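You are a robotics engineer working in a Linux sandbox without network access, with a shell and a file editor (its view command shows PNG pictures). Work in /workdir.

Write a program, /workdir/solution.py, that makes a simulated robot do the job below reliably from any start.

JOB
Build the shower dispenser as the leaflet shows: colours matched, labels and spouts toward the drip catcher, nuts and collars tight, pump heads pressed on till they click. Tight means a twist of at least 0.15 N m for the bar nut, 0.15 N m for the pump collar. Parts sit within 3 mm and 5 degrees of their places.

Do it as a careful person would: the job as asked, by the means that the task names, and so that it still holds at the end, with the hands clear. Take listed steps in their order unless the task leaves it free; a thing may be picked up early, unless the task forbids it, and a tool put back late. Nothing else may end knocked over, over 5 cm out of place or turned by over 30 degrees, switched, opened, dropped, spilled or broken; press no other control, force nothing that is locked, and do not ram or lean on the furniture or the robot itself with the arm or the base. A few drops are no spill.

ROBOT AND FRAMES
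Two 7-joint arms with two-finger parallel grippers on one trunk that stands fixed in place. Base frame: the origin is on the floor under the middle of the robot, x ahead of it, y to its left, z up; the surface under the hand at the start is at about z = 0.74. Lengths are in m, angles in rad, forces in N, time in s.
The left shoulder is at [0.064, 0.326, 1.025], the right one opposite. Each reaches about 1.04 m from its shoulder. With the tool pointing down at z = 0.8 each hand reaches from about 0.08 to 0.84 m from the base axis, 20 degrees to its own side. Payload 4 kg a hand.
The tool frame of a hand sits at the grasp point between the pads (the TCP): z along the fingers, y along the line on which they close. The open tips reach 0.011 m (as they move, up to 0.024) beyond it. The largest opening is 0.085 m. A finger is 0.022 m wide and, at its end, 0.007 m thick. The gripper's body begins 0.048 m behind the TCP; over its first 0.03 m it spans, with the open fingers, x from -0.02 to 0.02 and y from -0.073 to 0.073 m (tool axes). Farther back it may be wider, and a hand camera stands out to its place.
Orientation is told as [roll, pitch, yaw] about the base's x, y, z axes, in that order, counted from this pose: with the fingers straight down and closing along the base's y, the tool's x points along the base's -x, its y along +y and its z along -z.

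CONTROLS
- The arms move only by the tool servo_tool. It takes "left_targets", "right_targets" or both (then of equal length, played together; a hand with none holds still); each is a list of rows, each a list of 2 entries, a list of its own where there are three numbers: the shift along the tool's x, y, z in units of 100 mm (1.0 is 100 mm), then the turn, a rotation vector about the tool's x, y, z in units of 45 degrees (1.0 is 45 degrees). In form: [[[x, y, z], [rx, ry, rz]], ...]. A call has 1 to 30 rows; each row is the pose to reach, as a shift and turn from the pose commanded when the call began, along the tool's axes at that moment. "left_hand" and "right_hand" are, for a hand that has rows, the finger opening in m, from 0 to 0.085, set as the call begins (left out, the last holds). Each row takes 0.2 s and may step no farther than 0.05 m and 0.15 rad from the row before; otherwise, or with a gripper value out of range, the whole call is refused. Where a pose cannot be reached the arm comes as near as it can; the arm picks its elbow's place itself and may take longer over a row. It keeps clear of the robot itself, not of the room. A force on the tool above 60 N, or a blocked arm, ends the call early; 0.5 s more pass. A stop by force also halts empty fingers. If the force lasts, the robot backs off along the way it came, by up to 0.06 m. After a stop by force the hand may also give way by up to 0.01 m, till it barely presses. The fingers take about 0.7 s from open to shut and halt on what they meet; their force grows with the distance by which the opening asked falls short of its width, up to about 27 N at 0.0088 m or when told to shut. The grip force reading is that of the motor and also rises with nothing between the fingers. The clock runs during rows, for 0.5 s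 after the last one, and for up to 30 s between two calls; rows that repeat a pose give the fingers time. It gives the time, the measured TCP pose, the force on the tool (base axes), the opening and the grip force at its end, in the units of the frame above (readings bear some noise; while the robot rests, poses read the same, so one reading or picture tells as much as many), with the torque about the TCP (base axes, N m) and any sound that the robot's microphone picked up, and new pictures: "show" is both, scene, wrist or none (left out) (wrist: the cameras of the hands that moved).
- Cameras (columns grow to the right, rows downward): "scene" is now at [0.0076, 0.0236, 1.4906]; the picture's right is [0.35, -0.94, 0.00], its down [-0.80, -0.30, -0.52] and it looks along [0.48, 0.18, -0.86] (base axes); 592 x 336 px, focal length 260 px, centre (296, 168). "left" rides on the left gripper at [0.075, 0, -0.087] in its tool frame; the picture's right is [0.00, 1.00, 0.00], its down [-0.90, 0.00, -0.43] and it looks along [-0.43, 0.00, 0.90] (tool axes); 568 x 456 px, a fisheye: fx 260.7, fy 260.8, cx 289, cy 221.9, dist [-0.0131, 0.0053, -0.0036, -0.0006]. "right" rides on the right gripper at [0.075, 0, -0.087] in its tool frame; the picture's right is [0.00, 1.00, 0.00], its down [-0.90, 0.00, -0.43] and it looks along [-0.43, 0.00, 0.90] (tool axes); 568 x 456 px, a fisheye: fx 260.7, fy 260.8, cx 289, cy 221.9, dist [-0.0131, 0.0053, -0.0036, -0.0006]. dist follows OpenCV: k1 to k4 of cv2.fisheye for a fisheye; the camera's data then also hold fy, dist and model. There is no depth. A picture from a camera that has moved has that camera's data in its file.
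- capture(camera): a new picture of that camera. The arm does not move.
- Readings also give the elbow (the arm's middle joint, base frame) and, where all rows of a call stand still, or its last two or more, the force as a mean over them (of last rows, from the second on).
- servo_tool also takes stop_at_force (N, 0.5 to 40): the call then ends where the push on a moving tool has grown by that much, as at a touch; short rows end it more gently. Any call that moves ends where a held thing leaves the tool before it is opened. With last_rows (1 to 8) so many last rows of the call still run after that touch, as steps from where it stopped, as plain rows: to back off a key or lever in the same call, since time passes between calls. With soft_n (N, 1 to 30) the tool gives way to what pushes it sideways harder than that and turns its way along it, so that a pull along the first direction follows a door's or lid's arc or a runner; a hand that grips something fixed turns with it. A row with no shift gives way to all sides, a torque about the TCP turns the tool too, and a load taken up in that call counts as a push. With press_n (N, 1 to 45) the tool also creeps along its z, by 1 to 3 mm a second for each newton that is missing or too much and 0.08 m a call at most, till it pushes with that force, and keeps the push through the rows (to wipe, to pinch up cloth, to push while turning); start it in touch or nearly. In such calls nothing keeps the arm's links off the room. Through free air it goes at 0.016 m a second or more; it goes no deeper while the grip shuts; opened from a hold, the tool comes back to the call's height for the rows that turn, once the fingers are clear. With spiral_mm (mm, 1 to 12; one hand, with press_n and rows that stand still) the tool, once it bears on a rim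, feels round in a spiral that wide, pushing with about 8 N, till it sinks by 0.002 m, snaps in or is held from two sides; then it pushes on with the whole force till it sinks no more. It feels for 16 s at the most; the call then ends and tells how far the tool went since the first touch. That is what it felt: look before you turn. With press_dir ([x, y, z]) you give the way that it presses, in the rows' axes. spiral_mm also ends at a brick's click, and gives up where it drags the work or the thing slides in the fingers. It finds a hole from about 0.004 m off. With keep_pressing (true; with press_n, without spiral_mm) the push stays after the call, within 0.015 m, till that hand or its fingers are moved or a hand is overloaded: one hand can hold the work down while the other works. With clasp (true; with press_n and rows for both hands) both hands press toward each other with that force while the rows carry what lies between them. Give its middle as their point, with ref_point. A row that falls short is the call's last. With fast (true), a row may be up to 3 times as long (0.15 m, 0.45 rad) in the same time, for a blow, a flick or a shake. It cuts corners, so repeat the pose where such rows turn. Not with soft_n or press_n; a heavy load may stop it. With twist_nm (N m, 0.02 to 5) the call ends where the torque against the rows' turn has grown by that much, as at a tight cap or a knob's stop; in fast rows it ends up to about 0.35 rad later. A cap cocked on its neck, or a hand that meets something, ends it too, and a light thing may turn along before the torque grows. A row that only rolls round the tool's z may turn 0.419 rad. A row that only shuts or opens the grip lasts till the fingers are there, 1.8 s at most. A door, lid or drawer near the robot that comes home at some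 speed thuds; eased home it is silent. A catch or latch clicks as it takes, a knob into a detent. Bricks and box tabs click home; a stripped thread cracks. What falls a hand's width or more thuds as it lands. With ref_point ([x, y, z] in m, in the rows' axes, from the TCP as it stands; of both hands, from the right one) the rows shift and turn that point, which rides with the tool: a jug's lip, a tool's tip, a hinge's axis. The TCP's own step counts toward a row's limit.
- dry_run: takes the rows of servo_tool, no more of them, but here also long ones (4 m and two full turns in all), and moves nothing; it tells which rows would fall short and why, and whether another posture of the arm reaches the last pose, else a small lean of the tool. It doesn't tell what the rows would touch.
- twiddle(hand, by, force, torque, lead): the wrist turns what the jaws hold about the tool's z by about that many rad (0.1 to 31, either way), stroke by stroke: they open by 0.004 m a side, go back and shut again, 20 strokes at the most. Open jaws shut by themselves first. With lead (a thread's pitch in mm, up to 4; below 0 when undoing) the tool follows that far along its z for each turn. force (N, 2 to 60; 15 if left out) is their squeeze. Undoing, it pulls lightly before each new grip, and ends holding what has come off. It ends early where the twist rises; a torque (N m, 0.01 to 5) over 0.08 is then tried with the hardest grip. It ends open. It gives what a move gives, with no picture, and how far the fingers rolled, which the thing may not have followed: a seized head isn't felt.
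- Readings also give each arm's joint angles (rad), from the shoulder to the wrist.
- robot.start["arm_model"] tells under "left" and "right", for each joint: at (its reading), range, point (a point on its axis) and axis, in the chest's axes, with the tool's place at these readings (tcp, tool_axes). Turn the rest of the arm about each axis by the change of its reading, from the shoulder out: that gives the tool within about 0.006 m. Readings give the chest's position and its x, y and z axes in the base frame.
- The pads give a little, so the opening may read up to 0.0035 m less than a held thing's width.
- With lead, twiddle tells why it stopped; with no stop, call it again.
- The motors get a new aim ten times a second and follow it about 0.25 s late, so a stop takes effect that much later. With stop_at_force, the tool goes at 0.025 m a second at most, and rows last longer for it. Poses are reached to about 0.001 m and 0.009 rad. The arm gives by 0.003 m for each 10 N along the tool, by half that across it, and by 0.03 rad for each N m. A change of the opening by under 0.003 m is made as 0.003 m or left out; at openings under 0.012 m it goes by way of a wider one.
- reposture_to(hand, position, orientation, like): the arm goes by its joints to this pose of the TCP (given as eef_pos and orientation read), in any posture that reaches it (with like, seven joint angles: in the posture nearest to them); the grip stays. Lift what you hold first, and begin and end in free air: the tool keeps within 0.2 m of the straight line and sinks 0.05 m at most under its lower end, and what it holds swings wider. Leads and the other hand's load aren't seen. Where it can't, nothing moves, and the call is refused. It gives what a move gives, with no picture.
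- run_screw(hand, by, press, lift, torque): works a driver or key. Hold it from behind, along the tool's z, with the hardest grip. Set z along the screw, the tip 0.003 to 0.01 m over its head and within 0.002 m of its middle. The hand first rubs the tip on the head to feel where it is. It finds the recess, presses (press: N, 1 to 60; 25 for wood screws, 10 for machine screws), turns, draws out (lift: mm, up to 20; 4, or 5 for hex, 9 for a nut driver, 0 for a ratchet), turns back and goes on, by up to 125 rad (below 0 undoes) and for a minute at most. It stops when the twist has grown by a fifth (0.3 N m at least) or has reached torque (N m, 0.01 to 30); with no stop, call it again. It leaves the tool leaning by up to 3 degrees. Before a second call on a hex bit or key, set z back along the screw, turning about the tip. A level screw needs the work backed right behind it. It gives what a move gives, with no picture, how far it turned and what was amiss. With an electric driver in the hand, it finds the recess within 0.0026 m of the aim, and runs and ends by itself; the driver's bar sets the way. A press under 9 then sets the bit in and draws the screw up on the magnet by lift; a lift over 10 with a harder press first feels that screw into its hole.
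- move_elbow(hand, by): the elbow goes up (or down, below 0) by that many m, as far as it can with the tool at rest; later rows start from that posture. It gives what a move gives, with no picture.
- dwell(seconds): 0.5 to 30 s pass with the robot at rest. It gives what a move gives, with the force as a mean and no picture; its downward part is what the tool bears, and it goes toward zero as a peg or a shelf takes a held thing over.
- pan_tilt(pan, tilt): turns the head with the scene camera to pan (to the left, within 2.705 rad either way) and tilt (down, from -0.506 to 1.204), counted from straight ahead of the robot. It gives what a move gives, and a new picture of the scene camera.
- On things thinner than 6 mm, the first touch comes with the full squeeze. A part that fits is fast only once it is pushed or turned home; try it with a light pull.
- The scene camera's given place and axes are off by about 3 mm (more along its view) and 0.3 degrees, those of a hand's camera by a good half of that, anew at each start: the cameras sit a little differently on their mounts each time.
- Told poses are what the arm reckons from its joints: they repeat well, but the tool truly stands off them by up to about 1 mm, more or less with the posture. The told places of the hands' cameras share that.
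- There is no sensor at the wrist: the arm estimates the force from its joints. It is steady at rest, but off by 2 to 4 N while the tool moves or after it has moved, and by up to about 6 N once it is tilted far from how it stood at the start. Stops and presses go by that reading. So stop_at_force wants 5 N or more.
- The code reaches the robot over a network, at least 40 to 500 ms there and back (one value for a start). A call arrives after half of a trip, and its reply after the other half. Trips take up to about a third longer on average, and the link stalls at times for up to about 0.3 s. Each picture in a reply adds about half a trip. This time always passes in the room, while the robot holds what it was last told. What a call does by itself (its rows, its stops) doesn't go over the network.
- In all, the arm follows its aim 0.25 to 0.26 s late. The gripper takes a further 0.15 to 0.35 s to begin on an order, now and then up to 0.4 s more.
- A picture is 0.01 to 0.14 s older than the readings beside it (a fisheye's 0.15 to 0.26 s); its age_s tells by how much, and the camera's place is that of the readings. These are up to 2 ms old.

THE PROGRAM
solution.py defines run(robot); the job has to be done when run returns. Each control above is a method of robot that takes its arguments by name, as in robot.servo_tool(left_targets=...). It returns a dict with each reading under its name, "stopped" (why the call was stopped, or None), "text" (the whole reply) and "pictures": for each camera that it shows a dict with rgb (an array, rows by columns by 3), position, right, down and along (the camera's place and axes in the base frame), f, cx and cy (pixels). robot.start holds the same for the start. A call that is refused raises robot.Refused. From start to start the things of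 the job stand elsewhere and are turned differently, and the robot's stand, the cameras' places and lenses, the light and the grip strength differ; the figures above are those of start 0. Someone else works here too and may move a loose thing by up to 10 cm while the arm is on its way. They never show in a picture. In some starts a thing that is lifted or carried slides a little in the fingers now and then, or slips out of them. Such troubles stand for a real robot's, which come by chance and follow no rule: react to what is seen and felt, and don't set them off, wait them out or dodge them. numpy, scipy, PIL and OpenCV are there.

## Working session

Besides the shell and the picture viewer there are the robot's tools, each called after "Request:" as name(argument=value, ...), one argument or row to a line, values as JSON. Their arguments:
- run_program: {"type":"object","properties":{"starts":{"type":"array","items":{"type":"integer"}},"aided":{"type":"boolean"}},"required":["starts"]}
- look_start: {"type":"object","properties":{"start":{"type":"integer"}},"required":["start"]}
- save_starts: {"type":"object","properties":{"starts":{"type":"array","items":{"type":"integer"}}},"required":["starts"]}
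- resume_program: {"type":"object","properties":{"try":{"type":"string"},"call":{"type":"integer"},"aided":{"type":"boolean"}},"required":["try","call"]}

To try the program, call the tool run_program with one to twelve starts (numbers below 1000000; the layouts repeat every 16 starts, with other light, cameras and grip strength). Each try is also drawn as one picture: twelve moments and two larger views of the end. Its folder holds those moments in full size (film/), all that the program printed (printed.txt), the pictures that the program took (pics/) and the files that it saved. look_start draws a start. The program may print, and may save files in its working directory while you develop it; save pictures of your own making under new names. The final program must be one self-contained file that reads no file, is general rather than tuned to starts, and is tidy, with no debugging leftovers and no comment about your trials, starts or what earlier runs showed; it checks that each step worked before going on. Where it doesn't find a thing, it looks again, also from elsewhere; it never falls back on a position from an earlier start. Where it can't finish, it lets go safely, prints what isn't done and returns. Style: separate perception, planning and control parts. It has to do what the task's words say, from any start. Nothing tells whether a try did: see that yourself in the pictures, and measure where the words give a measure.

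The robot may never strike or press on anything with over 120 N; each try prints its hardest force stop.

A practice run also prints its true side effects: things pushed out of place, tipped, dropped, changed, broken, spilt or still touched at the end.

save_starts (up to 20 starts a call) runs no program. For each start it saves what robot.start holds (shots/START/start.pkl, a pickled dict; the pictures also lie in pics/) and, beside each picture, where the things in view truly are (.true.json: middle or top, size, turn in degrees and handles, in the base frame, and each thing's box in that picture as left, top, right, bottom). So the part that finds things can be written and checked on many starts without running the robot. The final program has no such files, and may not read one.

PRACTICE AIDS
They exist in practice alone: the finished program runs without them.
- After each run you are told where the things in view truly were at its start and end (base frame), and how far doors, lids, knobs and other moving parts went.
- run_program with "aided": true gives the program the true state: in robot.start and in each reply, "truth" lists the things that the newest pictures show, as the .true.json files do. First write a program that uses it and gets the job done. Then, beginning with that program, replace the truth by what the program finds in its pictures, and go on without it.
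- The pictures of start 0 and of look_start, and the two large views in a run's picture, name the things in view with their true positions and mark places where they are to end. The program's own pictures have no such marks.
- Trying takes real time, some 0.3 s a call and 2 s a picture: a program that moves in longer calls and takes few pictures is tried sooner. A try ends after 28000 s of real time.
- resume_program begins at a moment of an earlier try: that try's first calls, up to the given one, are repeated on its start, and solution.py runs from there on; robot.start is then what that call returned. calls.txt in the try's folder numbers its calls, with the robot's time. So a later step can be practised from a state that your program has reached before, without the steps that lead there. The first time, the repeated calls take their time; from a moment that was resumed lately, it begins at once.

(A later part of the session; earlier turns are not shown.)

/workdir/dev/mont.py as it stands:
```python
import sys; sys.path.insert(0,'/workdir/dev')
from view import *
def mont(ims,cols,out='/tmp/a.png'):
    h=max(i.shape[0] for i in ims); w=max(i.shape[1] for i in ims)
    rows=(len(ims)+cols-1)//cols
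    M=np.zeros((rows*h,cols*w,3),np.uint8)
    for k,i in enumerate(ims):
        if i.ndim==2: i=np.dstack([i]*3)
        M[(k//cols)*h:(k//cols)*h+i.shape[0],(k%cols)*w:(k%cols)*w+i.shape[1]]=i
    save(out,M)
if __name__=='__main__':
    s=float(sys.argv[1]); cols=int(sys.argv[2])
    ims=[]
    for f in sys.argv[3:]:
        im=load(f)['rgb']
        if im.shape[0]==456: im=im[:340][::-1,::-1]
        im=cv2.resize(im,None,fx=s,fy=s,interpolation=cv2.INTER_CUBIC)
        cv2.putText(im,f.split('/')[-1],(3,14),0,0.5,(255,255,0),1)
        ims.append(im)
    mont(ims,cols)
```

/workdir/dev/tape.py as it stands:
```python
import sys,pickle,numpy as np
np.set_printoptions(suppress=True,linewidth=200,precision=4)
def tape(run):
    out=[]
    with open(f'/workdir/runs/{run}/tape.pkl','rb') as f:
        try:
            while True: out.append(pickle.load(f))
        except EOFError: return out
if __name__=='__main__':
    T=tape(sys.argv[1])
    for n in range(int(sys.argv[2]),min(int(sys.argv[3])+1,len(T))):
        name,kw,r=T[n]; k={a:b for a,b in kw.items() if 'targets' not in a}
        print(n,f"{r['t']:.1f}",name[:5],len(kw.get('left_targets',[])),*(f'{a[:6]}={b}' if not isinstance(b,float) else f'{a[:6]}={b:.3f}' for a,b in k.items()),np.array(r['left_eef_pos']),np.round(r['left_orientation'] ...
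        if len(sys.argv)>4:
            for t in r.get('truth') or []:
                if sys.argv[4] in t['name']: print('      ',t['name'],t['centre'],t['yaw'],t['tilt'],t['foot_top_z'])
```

```bash
cd /workdir; sed -n 1,290p src/f_job*
```

```text
class Carrier:
    """Moves the left hand, and what it holds, among the known things."""

    TOUCH = 6.0     # the lightest touch that the arm feels reliably

    def __init__(self, arm, scene):
        self.arm, self.scene, self.load = arm, scene, None

    def bulk(self):
        return bulk(self.arm.width, self.load)

    def move(self, goal=None, **options):
        stopped = self.arm.move(goal, **options)
        self.check_load()
        if stopped:
            raise (OutOfReach if stopped == FELL_SHORT else Setback)(stopped)

    def lower(self, goal, **options):
        """Feels its way to a goal; returns how far above it the hand was held up."""
        left = self.arm.lower(goal, self.TOUCH, **options)
        self.check_load()
        return left

    def check_load(self):
        if self.load and (self.arm.width < 0.004 or LOST_HOLD in (self.arm.reply["stopped"] or "")):
            thing, home, here, self.load = self.load.thing, self.load.home, self.arm.hand.position, None
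            if thing.kind is CORES and home is not None and spacing(here, home[:3, 3]) < 0.03:
                thing.pose = home       # it may have slid back into the rack
            else:
                thing.pose, thing.fallen, thing.strayed = upright(at_height(here, TRAY)), True, True
            raise Setback(f"the {thing.kind.name} slipped out of the fingers")

    def travel(self, goal, **options):
        """Goes up, over and down to a goal."""
        if goal is None:
            raise OutOfReach("the place is out of reach")
        here = self.arm.commanded
        points = np.vstack([self.bulk(), bulk(options.get("opening", self.arm.width))])
        cruise = self.scene.planner().relief.cruise_height(points, here, goal)
        if here.position[2] < cruise - 0.003:
            self.move(here.at_height(cruise))
        if goal.position[2] >= cruise - 0.003:
            return self.move(goal, **options)
        self.move(goal.at_height(cruise), opening=options.pop("opening", None))
        if self.lower(goal) > 0.002:
            raise Setback("something is in the hand's way")
        if options:
            self.move(**options)

    def rise(self):
        self.move(self.arm.commanded.at_height(max(self.arm.hand.position[2], 1.05)))

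    def untangle(self):
        """Puts the arm right if it has swung over into another posture."""
        if self.arm.tangled():
            self.rise()
            self.arm.unwind()

    def take(self, grasp):
        """Comes down round a thing from just over it, and grips it."""
        load, hand = grasp.load, hand_of(grasp.pose, self.arm.commanded.yaw)
        thing, rough = load.thing, load.thing.fallen or load.makeshift
        self.move(hand.at_height(self.arm.commanded.position[2]))
        if self.lower(hand) > (0.004 if rough else 0.002):
            raise Setback(f"the fingers were held up beside the {thing.kind.name}")
        self.move(opening=0.0, hold=4)
        if abs(self.arm.width - load.span) > (0.3 * load.span if rough else 0.003):
            self.move(opening=grasp.opening, hold=4)
            raise Setback(f"the fingers missed the {thing.kind.name}")
        in_tool = between_pads(load.in_tool, inverse(self.arm.hand.pose) @ thing.pose)
        home = None if rough or thing.kind is HEADS else thing.pose     # not back on a peg
        self.load, thing.pose = load._replace(in_tool=in_tool, home=home), None

    def insert(self, goal):
        """Lowers the load onto a seat, feeling round where it is held up."""
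        kind, floor = self.load.thing.kind, goal.position[2] - 0.002
        if self.lower(goal.at_height(floor), step=0.0025) - 0.002 > kind.caught:
            self.arm.feel_round(8, 2.5)
            self.check_load()
            if self.lower(self.arm.commanded.at_height(floor), step=0.0025) - 0.002 > kind.caught:
                raise Setback(f"the {kind.name} doesn't go onto its seat")

    def let_go(self, pose):
        """Opens the fingers; the load is expected to settle at the pose."""
        load, self.load = self.load, None
        load.thing.pose = pose
        self.move(opening=min(max(load.span, self.arm.width) + LEAVING, WIDEST), hold=4)

    def put_down(self, pose):
        hand = self.scene.reach.hand(pose @ inverse(self.load.in_tool))
        self.travel(hand.raised(0.025))
        self.lower(hand.raised(-0.008))
        self.let_go(pose)

    def set_aside(self):
        """Puts the load down in the open, as near upright as its grip allows."""
        thing = self.load.thing
        cost, pose = self.scene.planner().landing(self.load, self.scene.places())
        if np.isinf(cost):
            raise Setback(f"there is no room to set the {thing.kind.name} down")
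        thing.fallen = True
        self.put_down(pose)

    def put_back(self):
        """Puts the load down, so that it can be taken afresh."""
        if self.load.home is None:
            self.set_aside()
        else:
            self.put_down(self.load.home)


# =============================================================================
# Looking: which pictures to take, and what they mean for the scene
# =============================================================================

class Scout:
    """Takes pictures and keeps the scene up to date."""

    def __init__(self, carrier):
        self.carrier, self.arm, self.scene = carrier, carrier.arm, carrier.scene
        self.reach, self.stand = self.scene.reach, self.scene.stand
        self.mount = np.zeros(6)

    def look(self, hand, near=False, **options):
        """The view from a pose; a near one is reached in a straight line."""
        (self.carrier.move if near else self.carrier.travel)(hand, hold=2, show="wrist", **options)
        pose, load = self.arm.hand.pose, self.carrier.load
        held = load and (load.thing.shape, pose @ load.in_tool)
        return View(self.arm.reply["pictures"]["left"], self.mount, pose, self.arm.width, held)

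    def take_stock(self, views, low, high, things):
        """Confirms the things where they were, or else finds them in the area."""
        for thing in things:
            found = thing.pose is not None and sighted(views, thing, thing.pose, 0.005)
            thing.pose = settled(views, thing, found.pose) if found and found.score > FOUND else None
        plan = Plan(views, low, high)
        for thing in things:
            if thing.pose is None:
                found = discover(plan, thing, self.scene.known())
                thing.pose = settled(views, thing, found.pose) if found else None

    def survey(self, things):
        """Looks over the whole table for those of the things that aren't found, and
        again from elsewhere if need be. Returns the last views."""
        views = []
        for shift in ((0, 0), (0, 0.10), (0.05, -0.06)):
            missing = [thing for thing in things if thing.pose is None]
            if missing:
                views = [self.look(hand) for hand in survey_hands(shift) if self.reach.allows(hand)]
                self.take_stock(views, *TABLE_AREA, missing)
        for thing in things:
            if thing.pose is None:
                raise Impasse(f"the {thing.kind.name} isn't to be seen")
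        return views

    def views_over(self, places, floor):
        """Views with the camera over those of the places that the arm gets to, the TCP
        no lower than the floor."""
        planner, points, views = self.scene.planner(), self.carrier.bulk(), []
        for place in places:
            with suppress(OutOfReach):
                views.append(self.look(planner.overlook(place, points, floor)))
        return views

    def find_again(self, thing):
        """Looks for a thing round its last place, upright or fallen, then everywhere."""
        last = thing.pose
        if last is not None and not thing.fallen:
            centre, span = thing.position, 0.13 + thing.shape.radius
            views = self.views_over(places_round(self.reach, centre, 0.07), 0.99)
            self.take_stock(views, centre - span, centre + span, [thing])
        elif thing.fallen and not thing.strayed and self.examine(thing):
            return
        if last is not None and thing.kind.rescue and (thing.fallen or thing.pose is None):
            centre, bounds = carry(last, thing.shape.middle)[:2], self.scene.bounds()
            thing.strayed = True
            for area in (np.clip([centre - 0.19, centre + 0.19], *bounds), bounds):
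                if self.find_fallen(thing, area):
                    return
            thing.pose, thing.fallen = None, False
        try:
            self.survey([thing])
        except Impasse:
            thing.pose = last
            raise

    def search(self, thing, views, area, floors, knots, guesses=()):
        """The fits of a fallen part among the known things, the best first."""
        planner, rescue = self.scene.planner(but=thing), thing.kind.rescue

        def possible(pose):
            return (carry(pose, rescue.solid.middle)[0] < self.reach.back
                    and planner.relief.could_bear(thing.shape, pose))

        for view in views:
            view.ignore(planner.things, planner.relief)
        guesses = [*guesses, *fallen_guesses(views, rescue, area, floors, planner.relief, knots)]
        return discover_fallen(views, thing, guesses, possible)

    def find_fallen(self, thing, area):
        """Searches an area for a part that may lie any way up. Returns whether it was found."""
        rescue, thing.pose = thing.kind.rescue, None
        floors = [TRAY + 0.003, *(TABLE + perch for perch in rescue.perches)]
        views, margin = self.views_over(places_over(*area), 0.99), rescue.solid.radius / 2
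        for found in self.search(thing, views, area + [[-margin], [margin]], floors, 2 + len(views) // 3)[:3]:
            thing.pose = found.pose
            if self.examine(thing):
                return True
        return False

    def examine(self, thing):
        """Looks closely at how a fallen part lies. Returns whether it is there."""
        size, middle = thing.kind.rescue.solid.radius, thing.middle
        foot = carry(thing.pose, thing.shape.hull)[:, 2].min()
        places = [middle, *places_round(self.reach, middle, 0.06 + 0.2 * size)]
        views = self.views_over(places, middle[2] + 0.04 + size)
        nearby = [frame((x, y, 0)) @ thing.pose for x, y in product((0, -0.006, 0.006), repeat=2)]
        fits = self.search(thing, views, (middle - 0.03 - size, middle + 0.03 + size), [foot], 2, nearby)
        if not fits or (thing.strayed and fits[0].score < SEEN + 0.03):
            return False
        found = right_way_up(views, thing, fits[0])
        level = standing(views, thing, found)
        thing.pose, thing.fallen = (found.pose, True) if level is None else (level, False)
        thing.strayed = False
        return True

    def find_trays(self, views):
        """Finds the trays under the bar and the rack. The leaflet stands behind them."""
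        bar = next(thing for thing in self.scene.loose if thing.kind is BARS)
        for tray, content in zip(self.scene.trays, (bar, self.scene.rack)):
            found = discover(Plan(views, content.position - 0.3, content.position + 0.3), tray, [])
            tray.pose = found and settled(views, tray, found.pose)
        self.reach.back = 0.03 + max(carry(thing.pose, thing.shape.hull)[:, 0].max()
                                     for thing in self.scene.planner().things)

    def calibrate(self):
        """Measures the camera's mount on the stand's dots. Returns their colours."""
        high, low = calibration_hands(self.reach, self.stand.pose)
        views = [self.look(hand) for hand in high]
        found = None
        if views and sighted(views[-1:], self.stand, self.stand.pose, 0.008):
            self.carrier.travel(low[0])
            views += [self.look(hand, near=True) for hand in low]
            found = calibrate(views, self.stand.pose)
        if not found:
            self.find_again(self.stand)
            raise Setback("the stand's dots aren't clear")
        self.mount, self.stand.pose = found
        colours = [colour_at(views, self.stand.pose @ frame((x, 0, 0)), 0.010, 0.012) for x in POCKETS]
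        if set(colours) != set(COLOURS):
            raise Setback("the colours of the stand's dots aren't clear")
        return colours

    def find_everything(self):
        """Finds the stand, calibrates on it, and then finds the parts. Returns the
        colours of the stand's dots."""
        views = self.survey([self.stand])
        colours = persist(self.calibrate)
        for view in views:
            view.remount(self.mount)
        parts = [self.scene.rack, *self.scene.loose]
        self.take_stock(views, *TABLE_AREA, parts)
        self.survey(parts)
        self.find_trays(views)
        self.scene.unpack_rack()
        return colours

    def spot(self, thing):
        """Brings a loose thing's pose up to date, wherever it now is. Returns a fresh
        view of it from above, unless it lies fallen."""
        for _ in range(3):
            if thing.pose is not None and not thing.fallen:
                aside = 0.04 * heading(self.reach.middle_yaw(thing.position) + TURN / 4)
                point = thing.position + aside * (thing.kind is CORES)
                opening = thing.kind.span + TAKING
                view = self.look(self.scene.planner().overlook(point, bulk(opening)), opening=opening)
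                found = sighted([view], thing, thing.pose, 0.006)
                if found:
                    thing.pose = frame(at_height(found.pose[:3, 3], thing.position[2]), found.pose[:3, :3])
                    return view
            self.find_again(thing)
            if thing.fallen:
                return None
        raise Setback(f"the {thing.kind.name} can't be made out")

    def find_label(self, flask):
        """Turns the flask's frame so that the label is its front."""
        faces = [flask.pose @ upright((0, 0, 0), k * TURN / 4) for k in range(4)]
```

```bash
cd /workdir; sed -n 290,550p src/f_job*; cat dev/build; cat dev/hooks.py
```

```text
        faces = [flask.pose @ upright((0, 0, 0), k * TURN / 4) for k in range(4)]
        for pose in sorted(faces, key=lambda pose: -pose[:3, 1] @ (flask.position - self.arm.shoulder)):
            hand = self.scene.planner().overlook(carry(pose, (0, -0.11, 0)), self.carrier.bulk(),
                                                 yaw=yaw_of(pose) + TURN / 4)
            if hand and has_label(self.look(hand), pose):
                flask.pose = pose
                return
        raise Setback("no label shows on the flask")

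    def close_in(self, grasp, first_view):
        """Brings the open fingers just over a thing and refines its pose from there."""
        thing = grasp.load.thing
        hand = peek(self.reach.hand(grasp.pose), thing)
        views = [first_view, self.look(hand, opening=grasp.opening)]
        found = sighted(views[1:], thing, thing.pose, 0.003) and sighted(views, thing, thing.pose, 0.003)
        if found:
            thing.pose = settled(views, thing, found.pose)
        elif not grasp.blind and thing.kind is not CORES:   # a shaded core melts into its rack
            raise Setback(f"the {thing.kind.name} isn't where it was")

    def look_at_seat(self, step, hover):
        """Two views of a seat, the second from the pose that hover() gives; the
        stand's pose is brought up to date. Returns the views."""
        for _ in range(3):
            aside = 0.06 * hover().pose[:3, 1] * (step.kind is BARS)
            point = self.scene.start(step)[:3, 3] + aside
            views = [self.look(self.scene.planner().vantage(hover(), point, self.carrier.bulk()))]
            if self.follow_stand(views):
                views.append(self.look(hover()))
                if self.follow_stand(views[1:]) and self.follow_stand(views):
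                    return views
            self.find_again(self.stand)
        raise Setback("the stand can't be made out")

    def follow_stand(self, views):
        """Refines the stand's pose; it counts as pushed only where that fits clearly better."""
        firm, pushed = (fit(views, self.stand.shape, self.stand.pose, sliding(STAND, reach))
                        for reach in (0.0005, 0.006))
        found = pushed if pushed.score > firm.score + 0.05 else firm
        if found.score > FOUND:
            self.stand.pose = found.pose
        return found.score > FOUND

    def true_start(self, step, views):
        """Where the step's part is to be set, centred on what guides it there."""
        start, edges = self.scene.start(step), self.stand.shape.edges
        if step.kind.guide is None:
            return start
        near = np.hypot(edges[:, 0] - step.seat[0], edges[:, 1] - step.seat[1]) < 0.0175
        guide = self.stand.shape.showing(edges[near & (edges[:, 2] > step.kind.guide)])
        found = fit(views, guide, self.stand.pose, sliding(guide, 0.002)[:2])
        return found.pose @ inverse(self.stand.pose) @ start if found.score > SEEN else start

    def check_grip(self, view):
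        """Measures how the load lies in the fingers. A catcher shows too little of that."""
        load = self.carrier.load
        if load.thing.kind is not CATCHERS:
            found = grip_seen(view, load.thing.kind, view.hand_pose @ load.in_tool)
            if found.score > SEEN:
                self.carrier.load = load._replace(in_tool=inverse(view.hand_pose) @ found.pose)

    def inspect(self, thing):
        """Measures a part that the hand has just left on the stand. Returns whether
        it was seen there."""
        here, planner, points = self.arm.commanded, self.scene.planner(), self.carrier.bulk()
        above = here.at_height(planner.relief.cruise_height(points, here, here) + 0.01)
        views = [self.look(above, near=True)]
        aside = -0.06 * self.stand.pose[:3, 1] * thing.kind.long
        for turn in (0, TURN / 4, -TURN / 4):
            hand = planner.overlook(thing.position + aside, points, yaw=here.yaw + turn)
            views += [self.look(hand)] if hand else []
            self.follow_stand(views[-2:])
            found = seated(views[-2:], thing.kind, thing.pose)
            thing.fallen = thing.strayed = not found
            if found:
                thing.pose = found.pose
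                return True
        return False


# =============================================================================
# The job
# =============================================================================

def persist(action, *arguments, tries=5):
    for left in reversed(range(tries)):
        try:
            return action(*arguments)
        except Setback as setback:
            if not left or isinstance(setback, Impasse):
                raise
            print(f"Trying again: {setback}.")


class Builder:
    """Carries out the leaflet's steps."""

    TIGHTENING = 0.22   # N m

    def __init__(self, robot):
        self.robot, self.arm = robot, Arm(robot, "left")
        self.scene = Scene(Reach(self.arm.shoulder))
        self.carrier = Carrier(self.arm, self.scene)
        self.scout = Scout(self.carrier)
        self.steps = leaflet(COLOURS)
        self.begin_step()

    def begin_step(self):
        self.part = None    # the part that has been taken for the step
        self.on_seat = False
        self.shunned = []   # the grasps that have failed
        self.fumbles = 0    # how often it hasn't gone onto its seat with this grip
        self.clicks = self.arm.clicks

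    def build(self):
        right = Arm(self.robot, "right")
        right.move(right.hand.at_height(max(right.hand.position[2], 1.15)))
        right.move(right.hand.at((0.25, -0.58, 1.15)))
        self.carrier.untangle()
        self.steps = leaflet(self.scout.find_everything())
        while self.steps:
            persist(self.install, self.steps[0], tries=14)
            self.scene.fitted(self.part, self.steps.pop(0))
            self.begin_step()

    def install(self, step):
        """Takes a step on from wherever it stands."""
        load = self.carrier.load
        if load and (self.fumbles >= 2 or load.thing is not self.part):
            self.carrier.put_back()
        if not (self.on_seat or self.carrier.load):
            part = self.part or self.choose(step)
            self.pick(part, self.scene.start(step))
            self.begin_step()
            self.part = part
        if not self.on_seat:
            self.place(step)
        if step.kind.lead:
            self.screw(step)
        elif step.kind.drive:
            self.press(step)

    def choose(self, step):
        """Of the parts that would do for a step, the one that is easiest to take."""
        def cost(thing):
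            return np.inf if thing.pose is None else self.grasp(thing, self.scene.start(step)).cost

        options = [thing for thing in self.scene.loose
                   if thing.kind is step.kind and thing.colour == step.colour]
        return min(options, key=cost) if len(options) > 1 else options[0]

    def grasp(self, thing, seat=None):
        return self.scene.planner(but=thing).grasp(thing, seat, self.scene.places(but=thing), self.shunned)

    def pick(self, thing, seat=None):
        """Takes a thing up for a seat, or for setting it aside."""
        self.carrier.untangle()
        view = self.scout.spot(thing)
        if thing.kind is FLASKS and seat is not None and not thing.fallen:
            self.scout.find_label(thing)
        grasp = self.grasp(thing, seat)
        if not grasp.load:
            if seat is not None:
                self.make_room(thing)
            raise Setback(f"there was no room to grasp the {thing.kind.name}")
        self.shunned.append(grasp.pose)
        if thing.fallen or grasp.load.makeshift:
            self.carrier.travel(self.scene.reach.hand(grasp.pose).raised(0.03), opening=grasp.opening)
        else:
            self.scout.close_in(grasp, view)
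        self.shunned.append(grasp.pose)     # twice, if it is the fingers that fail
        self.carrier.take(grasp)

    def make_room(self, thing):
        """Sets aside the nearest neighbour of a thing that can be taken."""
        gaps = {other: self.scene.gap(thing.middle, other)
                for other in self.scene.known(but=thing) if other in self.scene.loose}
        for other in sorted(gaps, key=gaps.get):
            if gaps[other] < 0.09 and self.grasp(other).load:
                self.pick(other)
                return self.carrier.set_aside()

    def place(self, step):
        """Sets the load on its seat, lets go, and checks how it sits."""
        kind, carrier, scene = step.kind, self.carrier, self.scene
        self.fumbles += 1
        cost, pose = scene.planner().seating(carrier.load, scene.start(step))
        if np.isinf(cost):
            carrier.set_aside()
            raise Setback(f"the {kind.name} was set down for a better grip")
        way_round = inverse(scene.start(step)) @ pose

        def hand_for(start):
            return scene.reach.hand(start @ way_round @ inverse(carrier.load.in_tool))

        def hover():
            return hand_for(scene.start(step)).raised(kind.entry - kind.drive + 0.025)

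        views = self.scout.look_at_seat(step, hover)
        self.scout.check_grip(views[-1])
        start = self.scout.true_start(step, views)
        goal = hand_for(start)
        carrier.move(goal.raised(kind.entry - kind.drive + 0.005))
        carrier.insert(goal)
        carrier.let_go(start)
        if not (self.scout.inspect(self.part) and scene.sits(self.part, step, kind.drive)):
            raise Setback(f"the {kind.name} doesn't sit right")
        self.on_seat = True

    def screw(self, step):
        """Runs a nut or collar down its thread till it is tight."""
        kind, part = step.kind, self.part
        centre = at_height(part.position, self.scene.start(step)[2, 3])
        hand = Hand(centre + grip(kind, 0, 0)[:3, 3], self.scene.reach.middle_yaw(centre))
        self.carrier.travel(hand, opening=kind.span + TAKING)
        thread = TURN * kind.drive / kind.lead
        rolled, tight = self.arm.screw(thread + 5 * TURN, kind.lead, self.TIGHTENING)
        part.pose = frame(centre - UP * kind.drive)
        seen = self.scout.inspect(part)
        if not tight or (rolled < 0.8 * thread and not (seen and self.scene.sits(part, step))):
            self.carrier.travel(hand.raised(part.position[2] - centre[2]))
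            self.arm.screw(-rolled - TURN, -kind.lead, self.TIGHTENING)
            self.on_seat, part.pose = False, frame(centre)
            self.carrier.move(opening=kind.span + LEAVING, hold=4)
            raise Setback(f"the {kind.name} doesn't run down tight")

    def press(self, step):
        """Presses a head on with the shut fingertips till it clicks."""
        part, seat = self.part, self.scene.seat(step)
        top = at_height(part.position, seat[2, 3] + part.shape.top)
        home = Hand(top + UP * tip_reach(0), self.scene.reach.middle_yaw(top))
        if self.arm.clicks == self.clicks:
            self.carrier.travel(home.raised(step.kind.drive + 0.006), opening=0.0)
            self.arm.press_till_click(home, (0.0005, 0.003, 0.0055))
        part.pose = frame(at_height(top, seat[2, 3]), part.pose[:3, :3])
        seen = self.scout.inspect(part)
        if self.arm.clicks == self.clicks and not (seen and self.scene.sits(part, step)):
            self.on_seat = False
            raise Setback("the pump head doesn't click")

    def withdraw(self):
        """Puts down what the hand still holds and takes it clear."""
        for action in ([self.carrier.put_back] if self.carrier.load else []) + [self.carrier.rise]:
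            try:
                action()
            except (Setback, self.robot.Refused) as trouble:
                print(f"While withdrawing: {trouble}.")


def run(robot):
    builder = Builder(robot)
    try:
        builder.build()
    except Exception as trouble:
        print(f"Stopped: {trouble}. Not done: {', '.join(map(str, builder.steps))}.")
    builder.withdraw()
#!/bin/bash
# dev/build            -> with harness;  dev/build final -> clean;  dev/build RUN CALL -> harness, resuming
cd /workdir
if [ "$1" = final ]; then cat src/[a-f]_*.py > solution.py; exit; fi
R=None; [ -n "$1" ] && R="('/workdir/runs/$1', $2)"
{ cat src/[a-f]_*.py dev/hooks.py; echo "RESUME = $R"; [ -f dev/extra.py ] && cat dev/extra.py; } > solution.py
python3 -c "import solution" 


# ---------------- development harness (not part of the final program) ----------------
import os, pickle, time, traceback, glob as _glob
np.set_printoptions(suppress=True, linewidth=220, precision=4)
class Tape:
    def __init__(self, robot, old=None, upto=None):
        self.robot, self.log, self.n = robot, [], 0
        self.Refused = robot.Refused if robot else RuntimeError
        self.old, self.upto, self.truth = [], upto, {}
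        if old:
            with open(old + '/tape.pkl', 'rb') as f:
                try:
                    while True: self.old.append(pickle.load(f))
                except EOFError: pass
        self.out = open('tape.pkl', 'wb') if robot else None
        self.start = self.back(0) if old else robot.start
        self.keep('start', {}, self.start)
    def back(self, n):
        r = dict(self.old[n][2]); r['pictures'] = {k: dict(p, rgb=cv2.imdecode(p['png'], 1)) for k, p in (r.get('pictures') or {}).items() if 'png' in p}
        return r
    def keep(self, name, kw, r):
        self.reply = r
        slim = dict(r, pictures={k: {'png': p['png'] if 'png' in p else cv2.imencode('.png', p['rgb'])[1], **{a: b for a, b in p.items() if a != 'rgb'}} for k, p in (r.get('pictures') or {}).items()})
        if self.out: pickle.dump((name, kw, slim), self.out); self.out.flush()
        if r.get('truth') is not None: self.truth = r['truth']
    def __getattr__(self, name):
        def call(**kw):
            self.n += 1
            if self.old and self.n <= (self.upto or 10**9):
                if self.n >= len(self.old): raise SystemExit('tape ends')
                if self.old[self.n][0] != name or sorted(self.old[self.n][1]) != sorted(kw) or (name == 'servo_tool' and 'left_targets' in kw and np.abs(np.subtract(kw['left_targets'][-1], self.old[self.n][1]['left_targets'][-1])).max() > .1):
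                    print('  !! tape differs at', self.n, name, sorted(kw), self.old[self.n][0], sorted(self.old[self.n][1]))
                    if not self.robot: raise SystemExit
                r = self.back(self.n)
            else:
                r = getattr(self.robot, name)(**kw)
            self.keep(name, kw, r)
            if r.get('heard') or (r['stopped'] and 'changed by as much' not in r['stopped']): say('   ~', name, r.get('heard'), r['stopped'])
            if 'spiral_mm' in kw: say('   ~spiral', r.get('the left tool went since the first touch'))
            return r
        return call
_print = print
def print(*a, **k):
    if not TAPE.robot: return _print(*a, **k)
    with open('log.txt', 'a') as f: _print(*a, file=f)
    if not str(a[0]).startswith('[') and not str(a[0]).startswith('Trying'): _print(*a)
def say(*a): print(f"[{TAPE.n} {TAPE.reply['t']:.0f}s]", *a)
def note(tag, **k):
    if TAPE.robot:
        with open('notes.pkl', 'ab') as f: pickle.dump((tag, TAPE.n, k), f)
def mm(v): return np.round(np.asarray(v) * 1000, 1)
def dpose(a, b):
    d = inverse(a) @ b; return f"{mm(d[:3,3])} {np.round(np.degrees(turn_of(d[:3,:3])),1)}"
def spy(owner, name, after):
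    inner = getattr(owner, name) if not isinstance(owner, dict) else owner[name]
    def outer(*a, **k):
        r = inner(*a, **k); after(r, *a, **k); return r
    owner.__setitem__(name, outer) if isinstance(owner, dict) else setattr(owner, name, outer)
def before(owner, name, first):
    inner = getattr(owner, name)
    def outer(*a, **k):
        first(*a, **k); return inner(*a, **k)
    setattr(owner, name, outer)
LAST = {}
spy(globals(), 'fit', lambda r, views, shape, pose, leeway, in_hand=False: LAST.update(fit=r, start=pose, views=views, shape=shape))
spy(globals(), 'grip_seen', lambda r, view, kind, pose: say(f'   in hand {r.score:.2f} seen {r.seen:.2f} foot', mm(view.hand_pose[:3,:3].T @ (r.pose[:3,3] - pose[:3,3])), np.round(np.degrees(view.hand_pose[:3,:3].T @ turn_of(r.pose[:3,:3] @ pose[:3,:3].T)), 1)))
spy(globals(), 'settled', lambda r, views, thing, pose: len(views) == 2 and say(f"   at {r[:3,3]} yaw {np.degrees(yaw_of(r)):.0f} tilt {np.degrees(tilt_of(r)):.0f} free z {pose[2,3]:.4f} score {LAST['fit'].score:.2f}"))
spy(globals(), 'discover', lambda r, plan, t, o: (r is None or TAPE.n > 30) and say('   found', t.kind.name, t.colour or '', r and f'{r.pose[:3,3]} {np.degrees(yaw_of(r.pose)):.0f} {np.degrees(tilt_of(r.pose)):.0f} {r.score:.2f}'))
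spy(globals(), 'sighted', lambda r, views, t, pose, reach: r is None and (reach != 0.003 or pose is t.pose) and say('   not sighted', t.kind.name, f"{LAST['fit'].score:.2f} {LAST['fit'].seen:.2f}"))
spy(globals(), 'seated', lambda r, views, kind, pose: say('   measured', r and f"{dpose(pose, r.pose)} score {r.score:.2f} seen {r.seen:.2f}"))
spy(Scout, 'calibrate', lambda r, b: say('mount', mm(b.mount), 'stand', b.stand.position, np.degrees(yaw_of(b.stand.pose)).round(1)))
before(Builder, 'install', lambda b, step: say('STEP', step, step.seat[0], f'cpu {time.process_time():.0f}'))
before(Carrier, 'take', lambda s, g: (g.blind or g.cost > 3 or g.opening < g.load.span + .01) and say(f'   grasp cost {g.cost:.1f} blind {g.blind} span {g.load.span:.3f} slack {g.opening - g.load.span:.3f} tcp in thing', mm(inverse(g.load.in_tool)[:3,3])))
spy(globals(), 'discover_fallen', lambda rr, views, t, *a: say('   fallen?', len(views), t.kind.name, [f'{carry(r.pose, t.shape.middle).round(3)} tilt {np.degrees(tilt_of(r.pose)):.0f} score {r.score:.2f} seen {r.seen:.2f}' for r in rr[:2]], truth_of(t)))
before(Scout, 'search', lambda s, t, views, area, floors, *a: note('search', kind=t.kind.name, colour=t.colour, pose=t.pose, low=area[0], high=area[1], floors=floors, views=len(views), mount=s.mount, known=[(k.kind.name, k.pose, None if k.shape is k.kind.shape else (list(map(tuple, k.shape.blocks)), k.shape.drawn)) for k in s.scene.planner(but=t).things]))
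spy(Scout, 'examine', lambda r, s, t: (note('searched', ok=r, pose=t.pose, fallen=t.fallen), say('   searched', r, 'fallen', t.fallen, f'tilt {np.degrees(tilt_of(t.pose)):.0f}', f'cpu {time.process_time():.0f}')))
spy(Carrier, 'put_down', lambda r, c, pose: say(f'   put down at {pose[:3,3]} tilt {np.degrees(tilt_of(pose)):.0f} pitch {c.arm.hand.pitch:.2f} F {c.arm.force} cpu {time.process_time():.0f}'))
def truth_of(t):
    key = {'bar': 'locking', 'pump head': 'head', 'pump core': 'core'}.get(t.kind.name, t.kind.name)
    return [(k['centre'], k.get('tilt')) for k in TAPE.truth if key in k['name'] and (k.get('tilt') or t.pose is None or spacing(k['centre'], t.position) < 0.25)]
spy(Builder, 'pick', lambda r, b, t, step=None: say(f'   picked w {b.arm.width:.4f} yaw-mid {b.arm.hand.yaw - b.scene.reach.middle_yaw(b.arm.hand.position):.2f} pitch {b.arm.hand.pitch:.2f} roll {b.arm.hand.roll:.2f} dev', mm(b.arm.hand.position - b.arm.commanded.position)))
spy(Scout, 'true_start', lambda r, b, step, views: say(f"   seat {r[:3,3]} guide {mm((inverse(b.scene.start(step)) @ r)[:2,3])} score {LAST['fit'].score:.2f} stand yaw {np.degrees(yaw_of(b.stand.pose)):.1f}"))
spy(Carrier, 'insert', lambda r, b, goal: say(f'   inserted dev', mm(b.arm.hand.position - goal.position), 'F', b.arm.force, f'pitch {b.arm.hand.pitch:.2f}'))
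spy(Scene, 'sits', lambda r, s, part, step, *a: say('   sits', r, dpose(s.seat(step), part.pose)))
spy(Arm, 'screw', lambda r, a, *x: say('   screwed', r, a.hand.position))
spy(Arm, 'press_till_click', lambda r, a, g, d: say('   pressed', mm(a.hand.position - g.position), 'F', a.force))
before(Scout, 'check_grip', lambda b, view: note('grip', kind=b.carrier.load.thing.kind.name, in_tool=b.carrier.load.in_tool, mount=b.mount))
_build0 = Builder.build
def _guard(self):
    try: Builder.build0(self)
    except (Setback, self.robot.Refused): raise
    except Exception as e: print('CRASH', repr(e)[:150], [(f.name, f.lineno) for f in traceback.extract_tb(e.__traceback__) if f.name != 'outer'][-4:]); raise
Builder.build0, Builder.build = _build0, _guard
_run = run
def run(robot, old=None, upto=None):
    global TAPE
    cv2.setNumThreads(1)
    if robot and RESUME: old, upto = RESUME
    TAPE = Tape(robot, old, upto)
    try: _run(TAPE)
    except Exception as e: print('CRASH', repr(e)[:150], [(f.name, f.lineno) for f in traceback.extract_tb(e.__traceback__) if f.name != 'outer'][-4:])
    say('END', f'cpu {time.process_time():.0f}')
before_seated = seated
def seated(views, kind, pose):
    note('seated', kind=kind.name, pose=pose); return before_seated(views, kind, pose)
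```

```bash
cd /workdir; grep -n "STEP nut" runs/029_start105/log.txt | head -3; awk '/STEP nut/{f=1} f' runs/029_start105/log.txt | cut -c1-260 | head -90
```

```text
41:[118 331s] STEP nut -0.122 cpu 57
52:[140 549s] STEP nut 0.122 cpu 63
57:[149 572s] STEP nut 0.122 cpu 65
[118 331s] STEP nut -0.122 cpu 57
[122 348s]    at [ 0.3925 -0.1462  0.744 ] yaw 0 tilt 0 free z 0.7435 score 0.86
[125 353s]    picked w 0.0232 yaw-mid -0.09 pitch 0.00 roll -0.00 dev [0.1 0.1 0.1]
[128 361s]    in hand 0.66 seen 0.74 foot [ 0.9 -0.2  0.7] [-0.  0. -0.]
[128 361s]    seat [0.5442 0.3473 0.863 ] guide [-0.3  0.2] score 0.58 stand yaw -128.1
[130 365s]    inserted dev [-0.2 -1.  -0.4] F [-1.1 -2.3  4.7] pitch 0.01
[133 370s]    measured [0.7 0.4 0.1] [0. 0. 0.] score 0.77 seen 0.94
[133 370s]    sits True [0.6 0.4 6.1] [ 0.   0.  -0.1]
[138 546s]    ~ twiddle None the twist at the wrist rose to the torque asked for
[138 546s]    screwed (37.543, True) [0.5433 0.3449 0.8831]
[140 549s]    measured [ 0.3  0.3 -1.3] [0. 0. 0.] score 0.83 seen 0.93
[140 549s] STEP nut 0.122 cpu 63
[145 565s]    at [ 0.3274 -0.1461  0.744 ] yaw 0 tilt 0 free z 0.7428 score 0.89
[148 570s]    picked w 0.0232 yaw-mid -0.51 pitch 0.00 roll -0.00 dev [ 0.   0.1 -0.1]
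[149 572s]    ~ servo_tool thud stopped in row 4 (left hand): the held thing left the tool; the commanded pose is now the measured one
Trying again: the nut slipped out of the fingers.
[149 572s] STEP nut 0.122 cpu 65
[158 590s]    fallen? 9 nut ['[ 0.297 -0.143  0.748] tilt 4 score 0.86 seen 2.89', '[ 0.327 -0.019  0.752] tilt 164 score 0.52 seen 1.76'] [([0.297, -0.146, 0.75], 180), ([0.544, 0.345, 0.863], 0)]
[173 646s]    fallen? 4 nut ['[ 0.297 -0.144  0.748] tilt 1 score 0.81 seen 2.84'] [([0.297, -0.146, 0.75], 180)]
[173 646s]    searched True fallen False tilt 0 cpu 90
[177 666s]    grasp cost 11.0 blind False span 0.024 slack 0.020 tcp in thing [ 0.  -0.  34.5]
[180 671s]    picked w 0.0236 yaw-mid 0.06 pitch 0.00 roll 0.00 dev [ 0.2 -0.   0.1]
[186 691s]    put down at [0.4592 0.6076 0.745 ] tilt 0 pitch -0.00 F [-2.7 -0.6  2.8] cpu 96
Trying again: the nut was set down for a better grip.
[186 691s] STEP nut 0.122 cpu 96
[202 733s]    fallen? 4 nut ['[0.46  0.609 0.748] tilt 1 score 0.83 seen 2.99'] [([0.461, 0.608, 0.75], 180)]
[202 733s]    searched True fallen False tilt 0 cpu 103
[206 754s]    grasp cost 10.4 blind False span 0.024 slack 0.020 tcp in thing [ 0.  -0.  28.5]
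[209 760s]    picked w 0.0236 yaw-mid -0.09 pitch -0.00 roll 0.00 dev [-0.1  0.5  0.5]
[215 774s]    put down at [0.4592 0.6076 0.745 ] tilt 0 pitch -0.00 F [-1.5 -0.2  2. ] cpu 108
Trying again: the nut was set down for a better grip.
[215 774s] STEP nut 0.122 cpu 108
[231 815s]    fallen? 4 nut ['[0.459 0.608 0.748] tilt 1 score 0.81 seen 2.99'] [([0.459, 0.608, 0.75], 180)]
[231 815s]    searched True fallen False tilt 0 cpu 115
[235 835s]    grasp cost 10.4 blind False span 0.024 slack 0.020 tcp in thing [-0.   0.  28.5]
[238 840s]    picked w 0.0236 yaw-mid 0.29 pitch 0.00 roll -0.00 dev [-0.1  0.3 -0.5]
[245 858s]    put down at [0.4592 0.6076 0.745 ] tilt 0 pitch 0.00 F [ 0.1 -0.8  3.6] cpu 120
Trying again: the nut was set down for a better grip.
[245 858s] STEP nut 0.122 cpu 120
[261 904s]    fallen? 4 nut ['[0.459 0.608 0.748] tilt 2 score 0.82 seen 2.99'] [([0.459, 0.608, 0.75], 180)]
[261 904s]    searched True fallen True tilt 2 cpu 127
[264 924s]    grasp cost 10.4 blind False span 0.024 slack 0.020 tcp in thing [ 0.4 -0.2 27.1]
[267 929s]    picked w 0.0232 yaw-mid -0.61 pitch -0.00 roll 0.00 dev [-0.1  0.4 -0.1]
[274 946s]    put down at [0.4592 0.6076 0.745 ] tilt 0 pitch -0.03 F [-1.1  0.4  2.8] cpu 132
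Trying again: the nut was set down for a better grip.
[274 946s] STEP nut 0.122 cpu 132
[290 988s]    fallen? 4 nut ['[0.459 0.609 0.748] tilt 2 score 0.82 seen 2.99'] [([0.459, 0.608, 0.75], 180)]
[290 988s]    searched True fallen False tilt 0 cpu 137
[294 1005s]    grasp cost 10.4 blind False span 0.024 slack 0.020 tcp in thing [-0.  -0.  28.5]
[297 1010s]    picked w 0.0239 yaw-mid -0.34 pitch -0.00 roll -0.00 dev [-0.3 -0.1 -0.2]
[303 1026s]    put down at [0.4592 0.6076 0.745 ] tilt 0 pitch -0.00 F [-0.7 -1.6  2.5] cpu 140
Trying again: the nut was set down for a better grip.
[303 1026s] STEP nut 0.122 cpu 140
[319 1068s]    fallen? 4 nut ['[0.459 0.608 0.748] tilt 1 score 0.81 seen 2.99'] [([0.46, 0.607, 0.75], 180)]
[319 1068s]    searched True fallen False tilt 0 cpu 145
[323 1086s]    grasp cost 10.4 blind False span 0.024 slack 0.020 tcp in thing [ 0.  -0.  28.5]
[326 1091s]    picked w 0.0232 yaw-mid -0.35 pitch -0.00 roll -0.00 dev [ 0.3  0.3 -0.1]
[332 1108s]    put down at [0.4592 0.6076 0.745 ] tilt 0 pitch -0.00 F [-1.2 -0.9  2.5] cpu 148
Trying again: the nut was set down for a better grip.
[332 1108s] STEP nut 0.122 cpu 148
[348 1148s]    fallen? 4 nut ['[0.459 0.608 0.748] tilt 1 score 0.82 seen 2.99'] [([0.46, 0.607, 0.75], 180)]
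[348 1148s]    searched True fallen False tilt 0 cpu 153
[352 1165s]    grasp cost 10.4 blind False span 0.024 slack 0.020 tcp in thing [ 0.   0.  28.5]
[355 1170s]    picked w 0.0232 yaw-mid -0.08 pitch -0.00 roll -0.00 dev [ 0.1 -0.4 -0.1]
[362 1186s]    put down at [0.4592 0.6076 0.745 ] tilt 0 pitch -0.00 F [-2.3 -0.4  3.6] cpu 156
Trying again: the nut was set down for a better grip.
[362 1186s] STEP nut 0.122 cpu 156
[378 1227s]    fallen? 4 nut ['[0.459 0.608 0.748] tilt 1 score 0.81 seen 2.99'] [([0.46, 0.608, 0.75], 180)]
[378 1227s]    searched True fallen True tilt 1 cpu 161
[381 1244s]    grasp cost 10.5 blind False span 0.024 slack 0.020 tcp in thing [-0.  -0.1 27.1]
[384 1249s]    picked w 0.0239 yaw-mid 1.22 pitch -0.00 roll 0.00 dev [-0.2 -0.3 -0.1]
[391 1267s]    put down at [0.4592 0.6076 0.745 ] tilt 0 pitch 0.01 F [-0.7 -0.7  4.8] cpu 164
Trying again: the nut was set down for a better grip.
[391 1267s] STEP nut 0.122 cpu 164
[407 1308s]    fallen? 4 nut ['[0.459 0.608 0.748] tilt 2 score 0.81 seen 2.99'] [([0.46, 0.608, 0.75], 180)]
[407 1308s]    searched True fallen False tilt 0 cpu 173
[411 1334s]    grasp cost 10.4 blind False span 0.024 slack 0.020 tcp in thing [-0.  -0.  28.5]
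[414 1339s]    picked w 0.0236 yaw-mid 0.04 pitch -0.00 roll 0.00 dev [-0.3 -0.5  0.2]
[421 1357s]    put down at [0.4592 0.6076 0.745 ] tilt 0 pitch -0.00 F [-1.5 -1.8  3.2] cpu 179
Trying again: the nut was set down for a better grip.
[421 1357s] STEP nut 0.122 cpu 179
[437 1400s]    fallen? 4 nut ['[0.459 0.608 0.748] tilt 1 score 0.81 seen 2.99'] [([0.46, 0.608, 0.75], 180)]
[437 1400s]    searched True fallen False tilt 0 cpu 187
[441 1422s]    grasp cost 10.4 blind False span 0.024 slack 0.020 tcp in thing [ 0.  -0.  28.5]
[444 1428s]    picked w 0.0236 yaw-mid -0.08 pitch -0.00 roll 0.00 dev [0.4 0.4 0.3]
[451 1444s]    put down at [0.4592 0.6076 0.745 ] tilt 0 pitch -0.00 F [ 0.6 -0.7  4.3] cpu 192
Trying again: the nut was set down for a better grip.
[451 1444s] STEP nut 0.122 cpu 192
[467 1487s]    fallen? 4 nut ['[0.46  0.608 0.748] tilt 1 score 0.82 seen 2.99'] [([0.46, 0.608, 0.75], 180)]
[467 1487s]    searched True fallen True tilt 1 cpu 201
```

```bash
cd /workdir; cat dev/lib.py; cat dev/show.py; cat /tmp/mk.py; cat /tmp/b1.py
```

```text
import sys,pickle,time,glob; sys.path.insert(0,'/workdir/dev')
for _f in sorted(glob.glob('/workdir/src/[a-f]_*.py')): exec(compile(open(_f).read(),_f,'exec'))
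np.set_printoptions(suppress=True,linewidth=200,precision=4)
import mont as _m
def data(s,mount=np.zeros(6)):
    d=pickle.load(open(glob.glob(f'/workdir/runs/*_start{s}/data.pkl')[0],'rb')); V={}
    for l in d['log']: V.setdefault(l['tag'],[]).append(View(l['pic'],mount,frame(l['p'],l['axes']),l['w']))
    return V,d['truth']
def draw(view,shape,pose,half=None,scale=4,in_hand=False,text='',gamma=0.7):
    t=Trace(view,shape,pose,in_hand); c=t.pixels.mean(0) if len(t.pixels) else view.project(pose[:3,3])
    half=half or int(np.abs(t.pixels-c).max()+12); 
    M=np.array([[scale,0,-(c[0]-half)*scale],[0,scale,-(c[1]-half)*scale]],float)
    im=cv2.warpAffine((np.clip(view.rgb/255,0,1)**gamma*255).astype(np.uint8),M,(int(2*half*scale),)*2,flags=cv2.INTER_CUBIC)
    for p,w in zip(t.pixels,t.weights/t.edges[:,SHARE]*.002): cv2.circle(im,tuple(((M[:,:2]@p+M[:,2])*16).astype(int)),16,(255,0,0) if w>.9 else (255,255,0) if w>.35 else (255,0,255),-1,cv2.LINE_AA,4)
    cv2.putText(im,text,(3,14),0,0.5,(255,255,255),3); cv2.putText(im,text,(3,14),0,0.5,(0,0,0),1); return im
def truth_pose(t):
    n=t['name']; y=np.radians(t['yaw']); c=np.array(t['centre'])
    if 'stand' in n: return upright(at_height(c+0.027*heading(y+np.pi/2),TABLE),y)
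    if 'head' in n: return upright(at_height(c+0.0195*heading(y+np.pi/2),TRAY),y)
    return upright(at_height(c,t['foot_top_z'][0]),y)
def caldata(s):
    V,T=data(s); st=[truth_pose(t) for t in T if 'stand' in t['name']][0]
    m,p=calibrate(V['cal'],st)
    for vs in V.values():
        for v in vs: v.remount(m)
    return V,T,m,p,st
from tape import tape
def hand_at(r):
    a,b,c=r['left_orientation']; return Hand(np.array(r['left_eef_pos']),c,b,a)
def tview(T,n,mount=np.zeros(6),held=None):
    r=T[n][2]; p=r['pictures']['left']; h=hand_at(r).pose
    return View(dict(p,rgb=cv2.imdecode(p['png'],1)),mount,h,r['left_grip_width'],held and (held[0],h@held[1]))
def mm(v): return np.round(np.asarray(v)*1000,1)
def notes(run):
    out=[]
    with open(f'/workdir/runs/{run}/notes.pkl','rb') as f:
        try:
            while True: out.append(pickle.load(f))
        except EOFError: return out
KINDS={k.name:k for k in (CATCHERS,FLASKS,BARS,NUTS,RINGS,CORES,COLLARS,HEADS)}
ALL=dict(KINDS, **{k.name:k for k in (STANDS,RACKS,SQUARE_TRAYS,WIDE_TRAYS)})
def scene_at(run,call):
    """the scene and the thing after the search that ended at this call"""
    N=notes(run); i=[j for j,(tag,n,k) in enumerate(N) if tag=='searched' and n==call][0]
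    a=[k for tag,n,k in N[:i] if tag=='search'][-1]; b=N[i][2]
    inv=[Thing(ALL[n],None,p,sh and Shape([Block(*x) for x in sh[0]],sh[1],ALL[n].shape.period)) for n,p,sh in a['known']]
    R=Reach(np.array([.06,.33,1.025])); S=Scene(R)
    S.stand=[t for t in inv if t.kind is STANDS][0]; S.rack=[t for t in inv if t.kind is RACKS][0]
    S.trays=[t for t in inv if t.kind in (SQUARE_TRAYS,WIDE_TRAYS)]; S.loose=[t for t in inv if t.kind.rescue]
    R.back=0.03+max(carry(t.pose,t.shape.hull)[:,0].max() for t in inv)
    t=Thing(KINDS[a['kind']],a['colour'],b['pose'],fallen=b['fallen']); S.loose.append(t)
    return S,t,a
def top_view(S,extra=(),scale=900,path='/tmp/a.png'):
    im=np.full((int(.75*scale),int(1.3*scale),3),255,np.uint8); px=lambda p:np.c_[(0.9-p[:,1])*scale,(0.85-p[:,0])*scale].astype(np.int32)
    for t in S.planner().things:
        for b in t.shape.blocks: cv2.polylines(im,[cv2.convexHull(px(carry(t.pose,b.corners())))],True,(0,0,255) if t.fallen else (0,0,0),1)
    for p in extra:
        for q in px(np.atleast_2d(p)): cv2.circle(im,tuple(map(int,q)),1,(255,0,0),-1)
    cv2.imwrite(path,im); return im
def search_at(run,call,T=None,mask=True):
    """the inputs of the search that ended at this call"""
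    T=T or tape(run); a=[k for tag,n,k in notes(run) if tag=='search' and n==call][0]
    known=[Thing(ALL[n],None,p,sh and Shape([Block(*x) for x in sh[0]],sh[1],ALL[n].shape.period)) for n,p,sh in a['known']]
    V=[tview(T,n,a['mount']) for n in [n for n in range(call+1) if T[n][2]['pictures']][-a['views']:]]
    if mask:
        for v in V: v.ignore(known)
    return V,Thing(KINDS[a['kind']],a['colour'],a['pose'],fallen=True),known,a
def ortho(V,low,high,z=TRAY+.005,cell=.001,steep=12):
    x,y=np.meshgrid(np.arange(low[0],high[0],cell),np.arange(low[1],high[1],cell),indexing='ij'); P=np.dstack([x,y,0*x+z])[::-1,::-1]
    tot=np.zeros(P.shape[:2]+(4,))
    for v in V:
        sl=np.hypot(P[...,0]-v.eye[0],P[...,1]-v.eye[1])/(v.eye[2]-z); w=v.sees(P,True)*np.exp(-steep*sl**2)
        tot+=np.dstack([lookup(v.rgb,v.project(P)),0*x+1])*w[...,None]
    return (tot[...,:3]/(tot[...,3:]+1e-12)).astype(np.uint8), lambda p:(int((high[1]-p[1])/cell),int((high[0]-p[0])/cell))
def cases(which=(),mask=True):
    for name,a,T,p in pickle.load(open('/tmp/cases.pkl','rb')):
        if which and name not in which and a['kind'] not in which: continue
        known=[Thing(ALL[n],None,q,sh and Shape([Block(*x) for x in sh[0]],sh[1],ALL[n].shape.period)) for n,q,sh in a['known']]
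        V=[tview(T,n,a['mount']) for n in range(len(T))]
        yield name,V,Thing(KINDS[a['kind']],a['colour'],a['pose'],fallen=True),known,a,p
# dev/py dev/show.py RUN scale cols [crop x0,y0,x1,y1] calls...
import sys,cv2,numpy as np,mont
from tape import tape
run,s,cols,*rest=sys.argv[1:]; crop=(0,0,568,380)
if ',' in rest[0]: crop=tuple(map(int,rest.pop(0).split(',')))
T=tape(run); ims=[]
for n in rest:
    if ':' in n: run,n=n.split(':'); T=tape(run)
    n=int(n)
    while not T[n][2]['pictures']: n+=1
    im=cv2.imdecode(T[n][2]['pictures']['left']['png'],1)[crop[1]:crop[3],crop[0]:crop[2]]
    im=cv2.resize(((im/255)**.75*255).astype(np.uint8),None,fx=float(s),fy=float(s),interpolation=cv2.INTER_CUBIC); cv2.putText(im,str(n),(3,14),0,0.5,(255,255,0),1); ims.append(im)
mont.mont(ims,int(cols))
from lib import *
import pickle
C=[('56',358,(.432,.122)),('57',385,(.375,.339)),('57',551,(.515,.14)),('63',357,(.612,.069)),('63',498,(.612,.069)),('56',514,(.355,.068)),('56',527,(.355,.068)),
('56',802,(.45,.315)),('56',140,(.41,.087)),('56',153,(.41,.087)),('56',166,(.41,.087)),('57',683,(.419,.249)),('63',613,(.493,.126)),('63',635,(.493,.126)),('48',462,None),('48',715,(.243,-.146)),('48',730,(.243,-.146)),
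('48',870,(.348,.106)),('48',885,(.348,.106)),('48',915,(.51,.6)),('48',938,(.51,.6)),('48',971,(.51,.6)),('48',341,None),('48',348,None),('48',401,(.546,-.049)),('48',405,(.546,-.049)),('48',1148,None),('48',1163,None),('56',373,None),('63',372,None),
('56',241,(.373,.158)),('57',182,(.395,.055)),('57',197,(.395,.055)),('48',139,(.336,.054)),('63',806,(.52,.47)),('63',865,(.518,.47)),('63',923,(.52,.468)),('48',788,(.459,.604)),('63',695,(.556,.576)),('56',170,None),('57',687,None),('63',639,None)]
out=[];TT={}
for s,c,p in C:
    run='028_start'+s; T=TT.setdefault(run,None) or tape(run); TT[run]=T
    a=[k for tag,n,k in notes(run) if tag=='search' and n==c][0]
    ns=[n for n in range(c+1) if T[n][2]['pictures']][-a['views']:]
    out.append((f'{s}:{c}',a,[T[n] for n in ns],p))
pickle.dump(out,open('/tmp/cases.pkl','wb')); print(len(out))
from lib import *
def scout(t,known,V):
    R=Reach(np.array([.06,.33,1.025])); S=Scene(R)
    S.stand=[k for k in known if k.kind is STANDS][0]; S.rack=[k for k in known if k.kind is RACKS][0]
    S.trays=[k for k in known if k.kind in (SQUARE_TRAYS,WIDE_TRAYS)]; S.loose=[k for k in known if k.kind.rescue]+[t]
    R.back=0.03+max(carry(k.pose,k.shape.hull)[:,0].max() for k in known if not k.kind.rescue)
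    sc=Scout.__new__(Scout); sc.scene,sc.reach=S,R; return sc
def search(V,t,known,a):
    sc=scout(t,known,V); area=np.array([a['low'][:2],a['high'][:2]])
    if len(V)>4: return sc.search(t,V,np.clip(area,*sc.scene.bounds()),a['floors'],2+len(V)//3)
    return sc.search(t,V,area,a['floors'],2,[frame((x, y, 0)) @ t.pose for x, y in product((0, -0.006, 0.006), repeat=2)])
if __name__=='__main__':
  cv2.setNumThreads(1)
  for k,(name,V,t,known,a,p) in enumerate(cases(sys.argv[2:])):
    if sys.argv[1]!='a' and k%2!=int(sys.argv[1]): continue
    t0=time.time(); F=search(V,t,known,a); sol=t.kind.rescue.solid
    print(name,len(V),t.kind.name[-4:],p,[f'{"*" if p and spacing(carry(f.pose,sol.middle),p)<.012 else ""}{np.degrees(tilt_of(f.pose)):.0f} {f.score:.2f}' for f in F[:4]],f'{time.time()-t0:.0f}s',flush=True)
```

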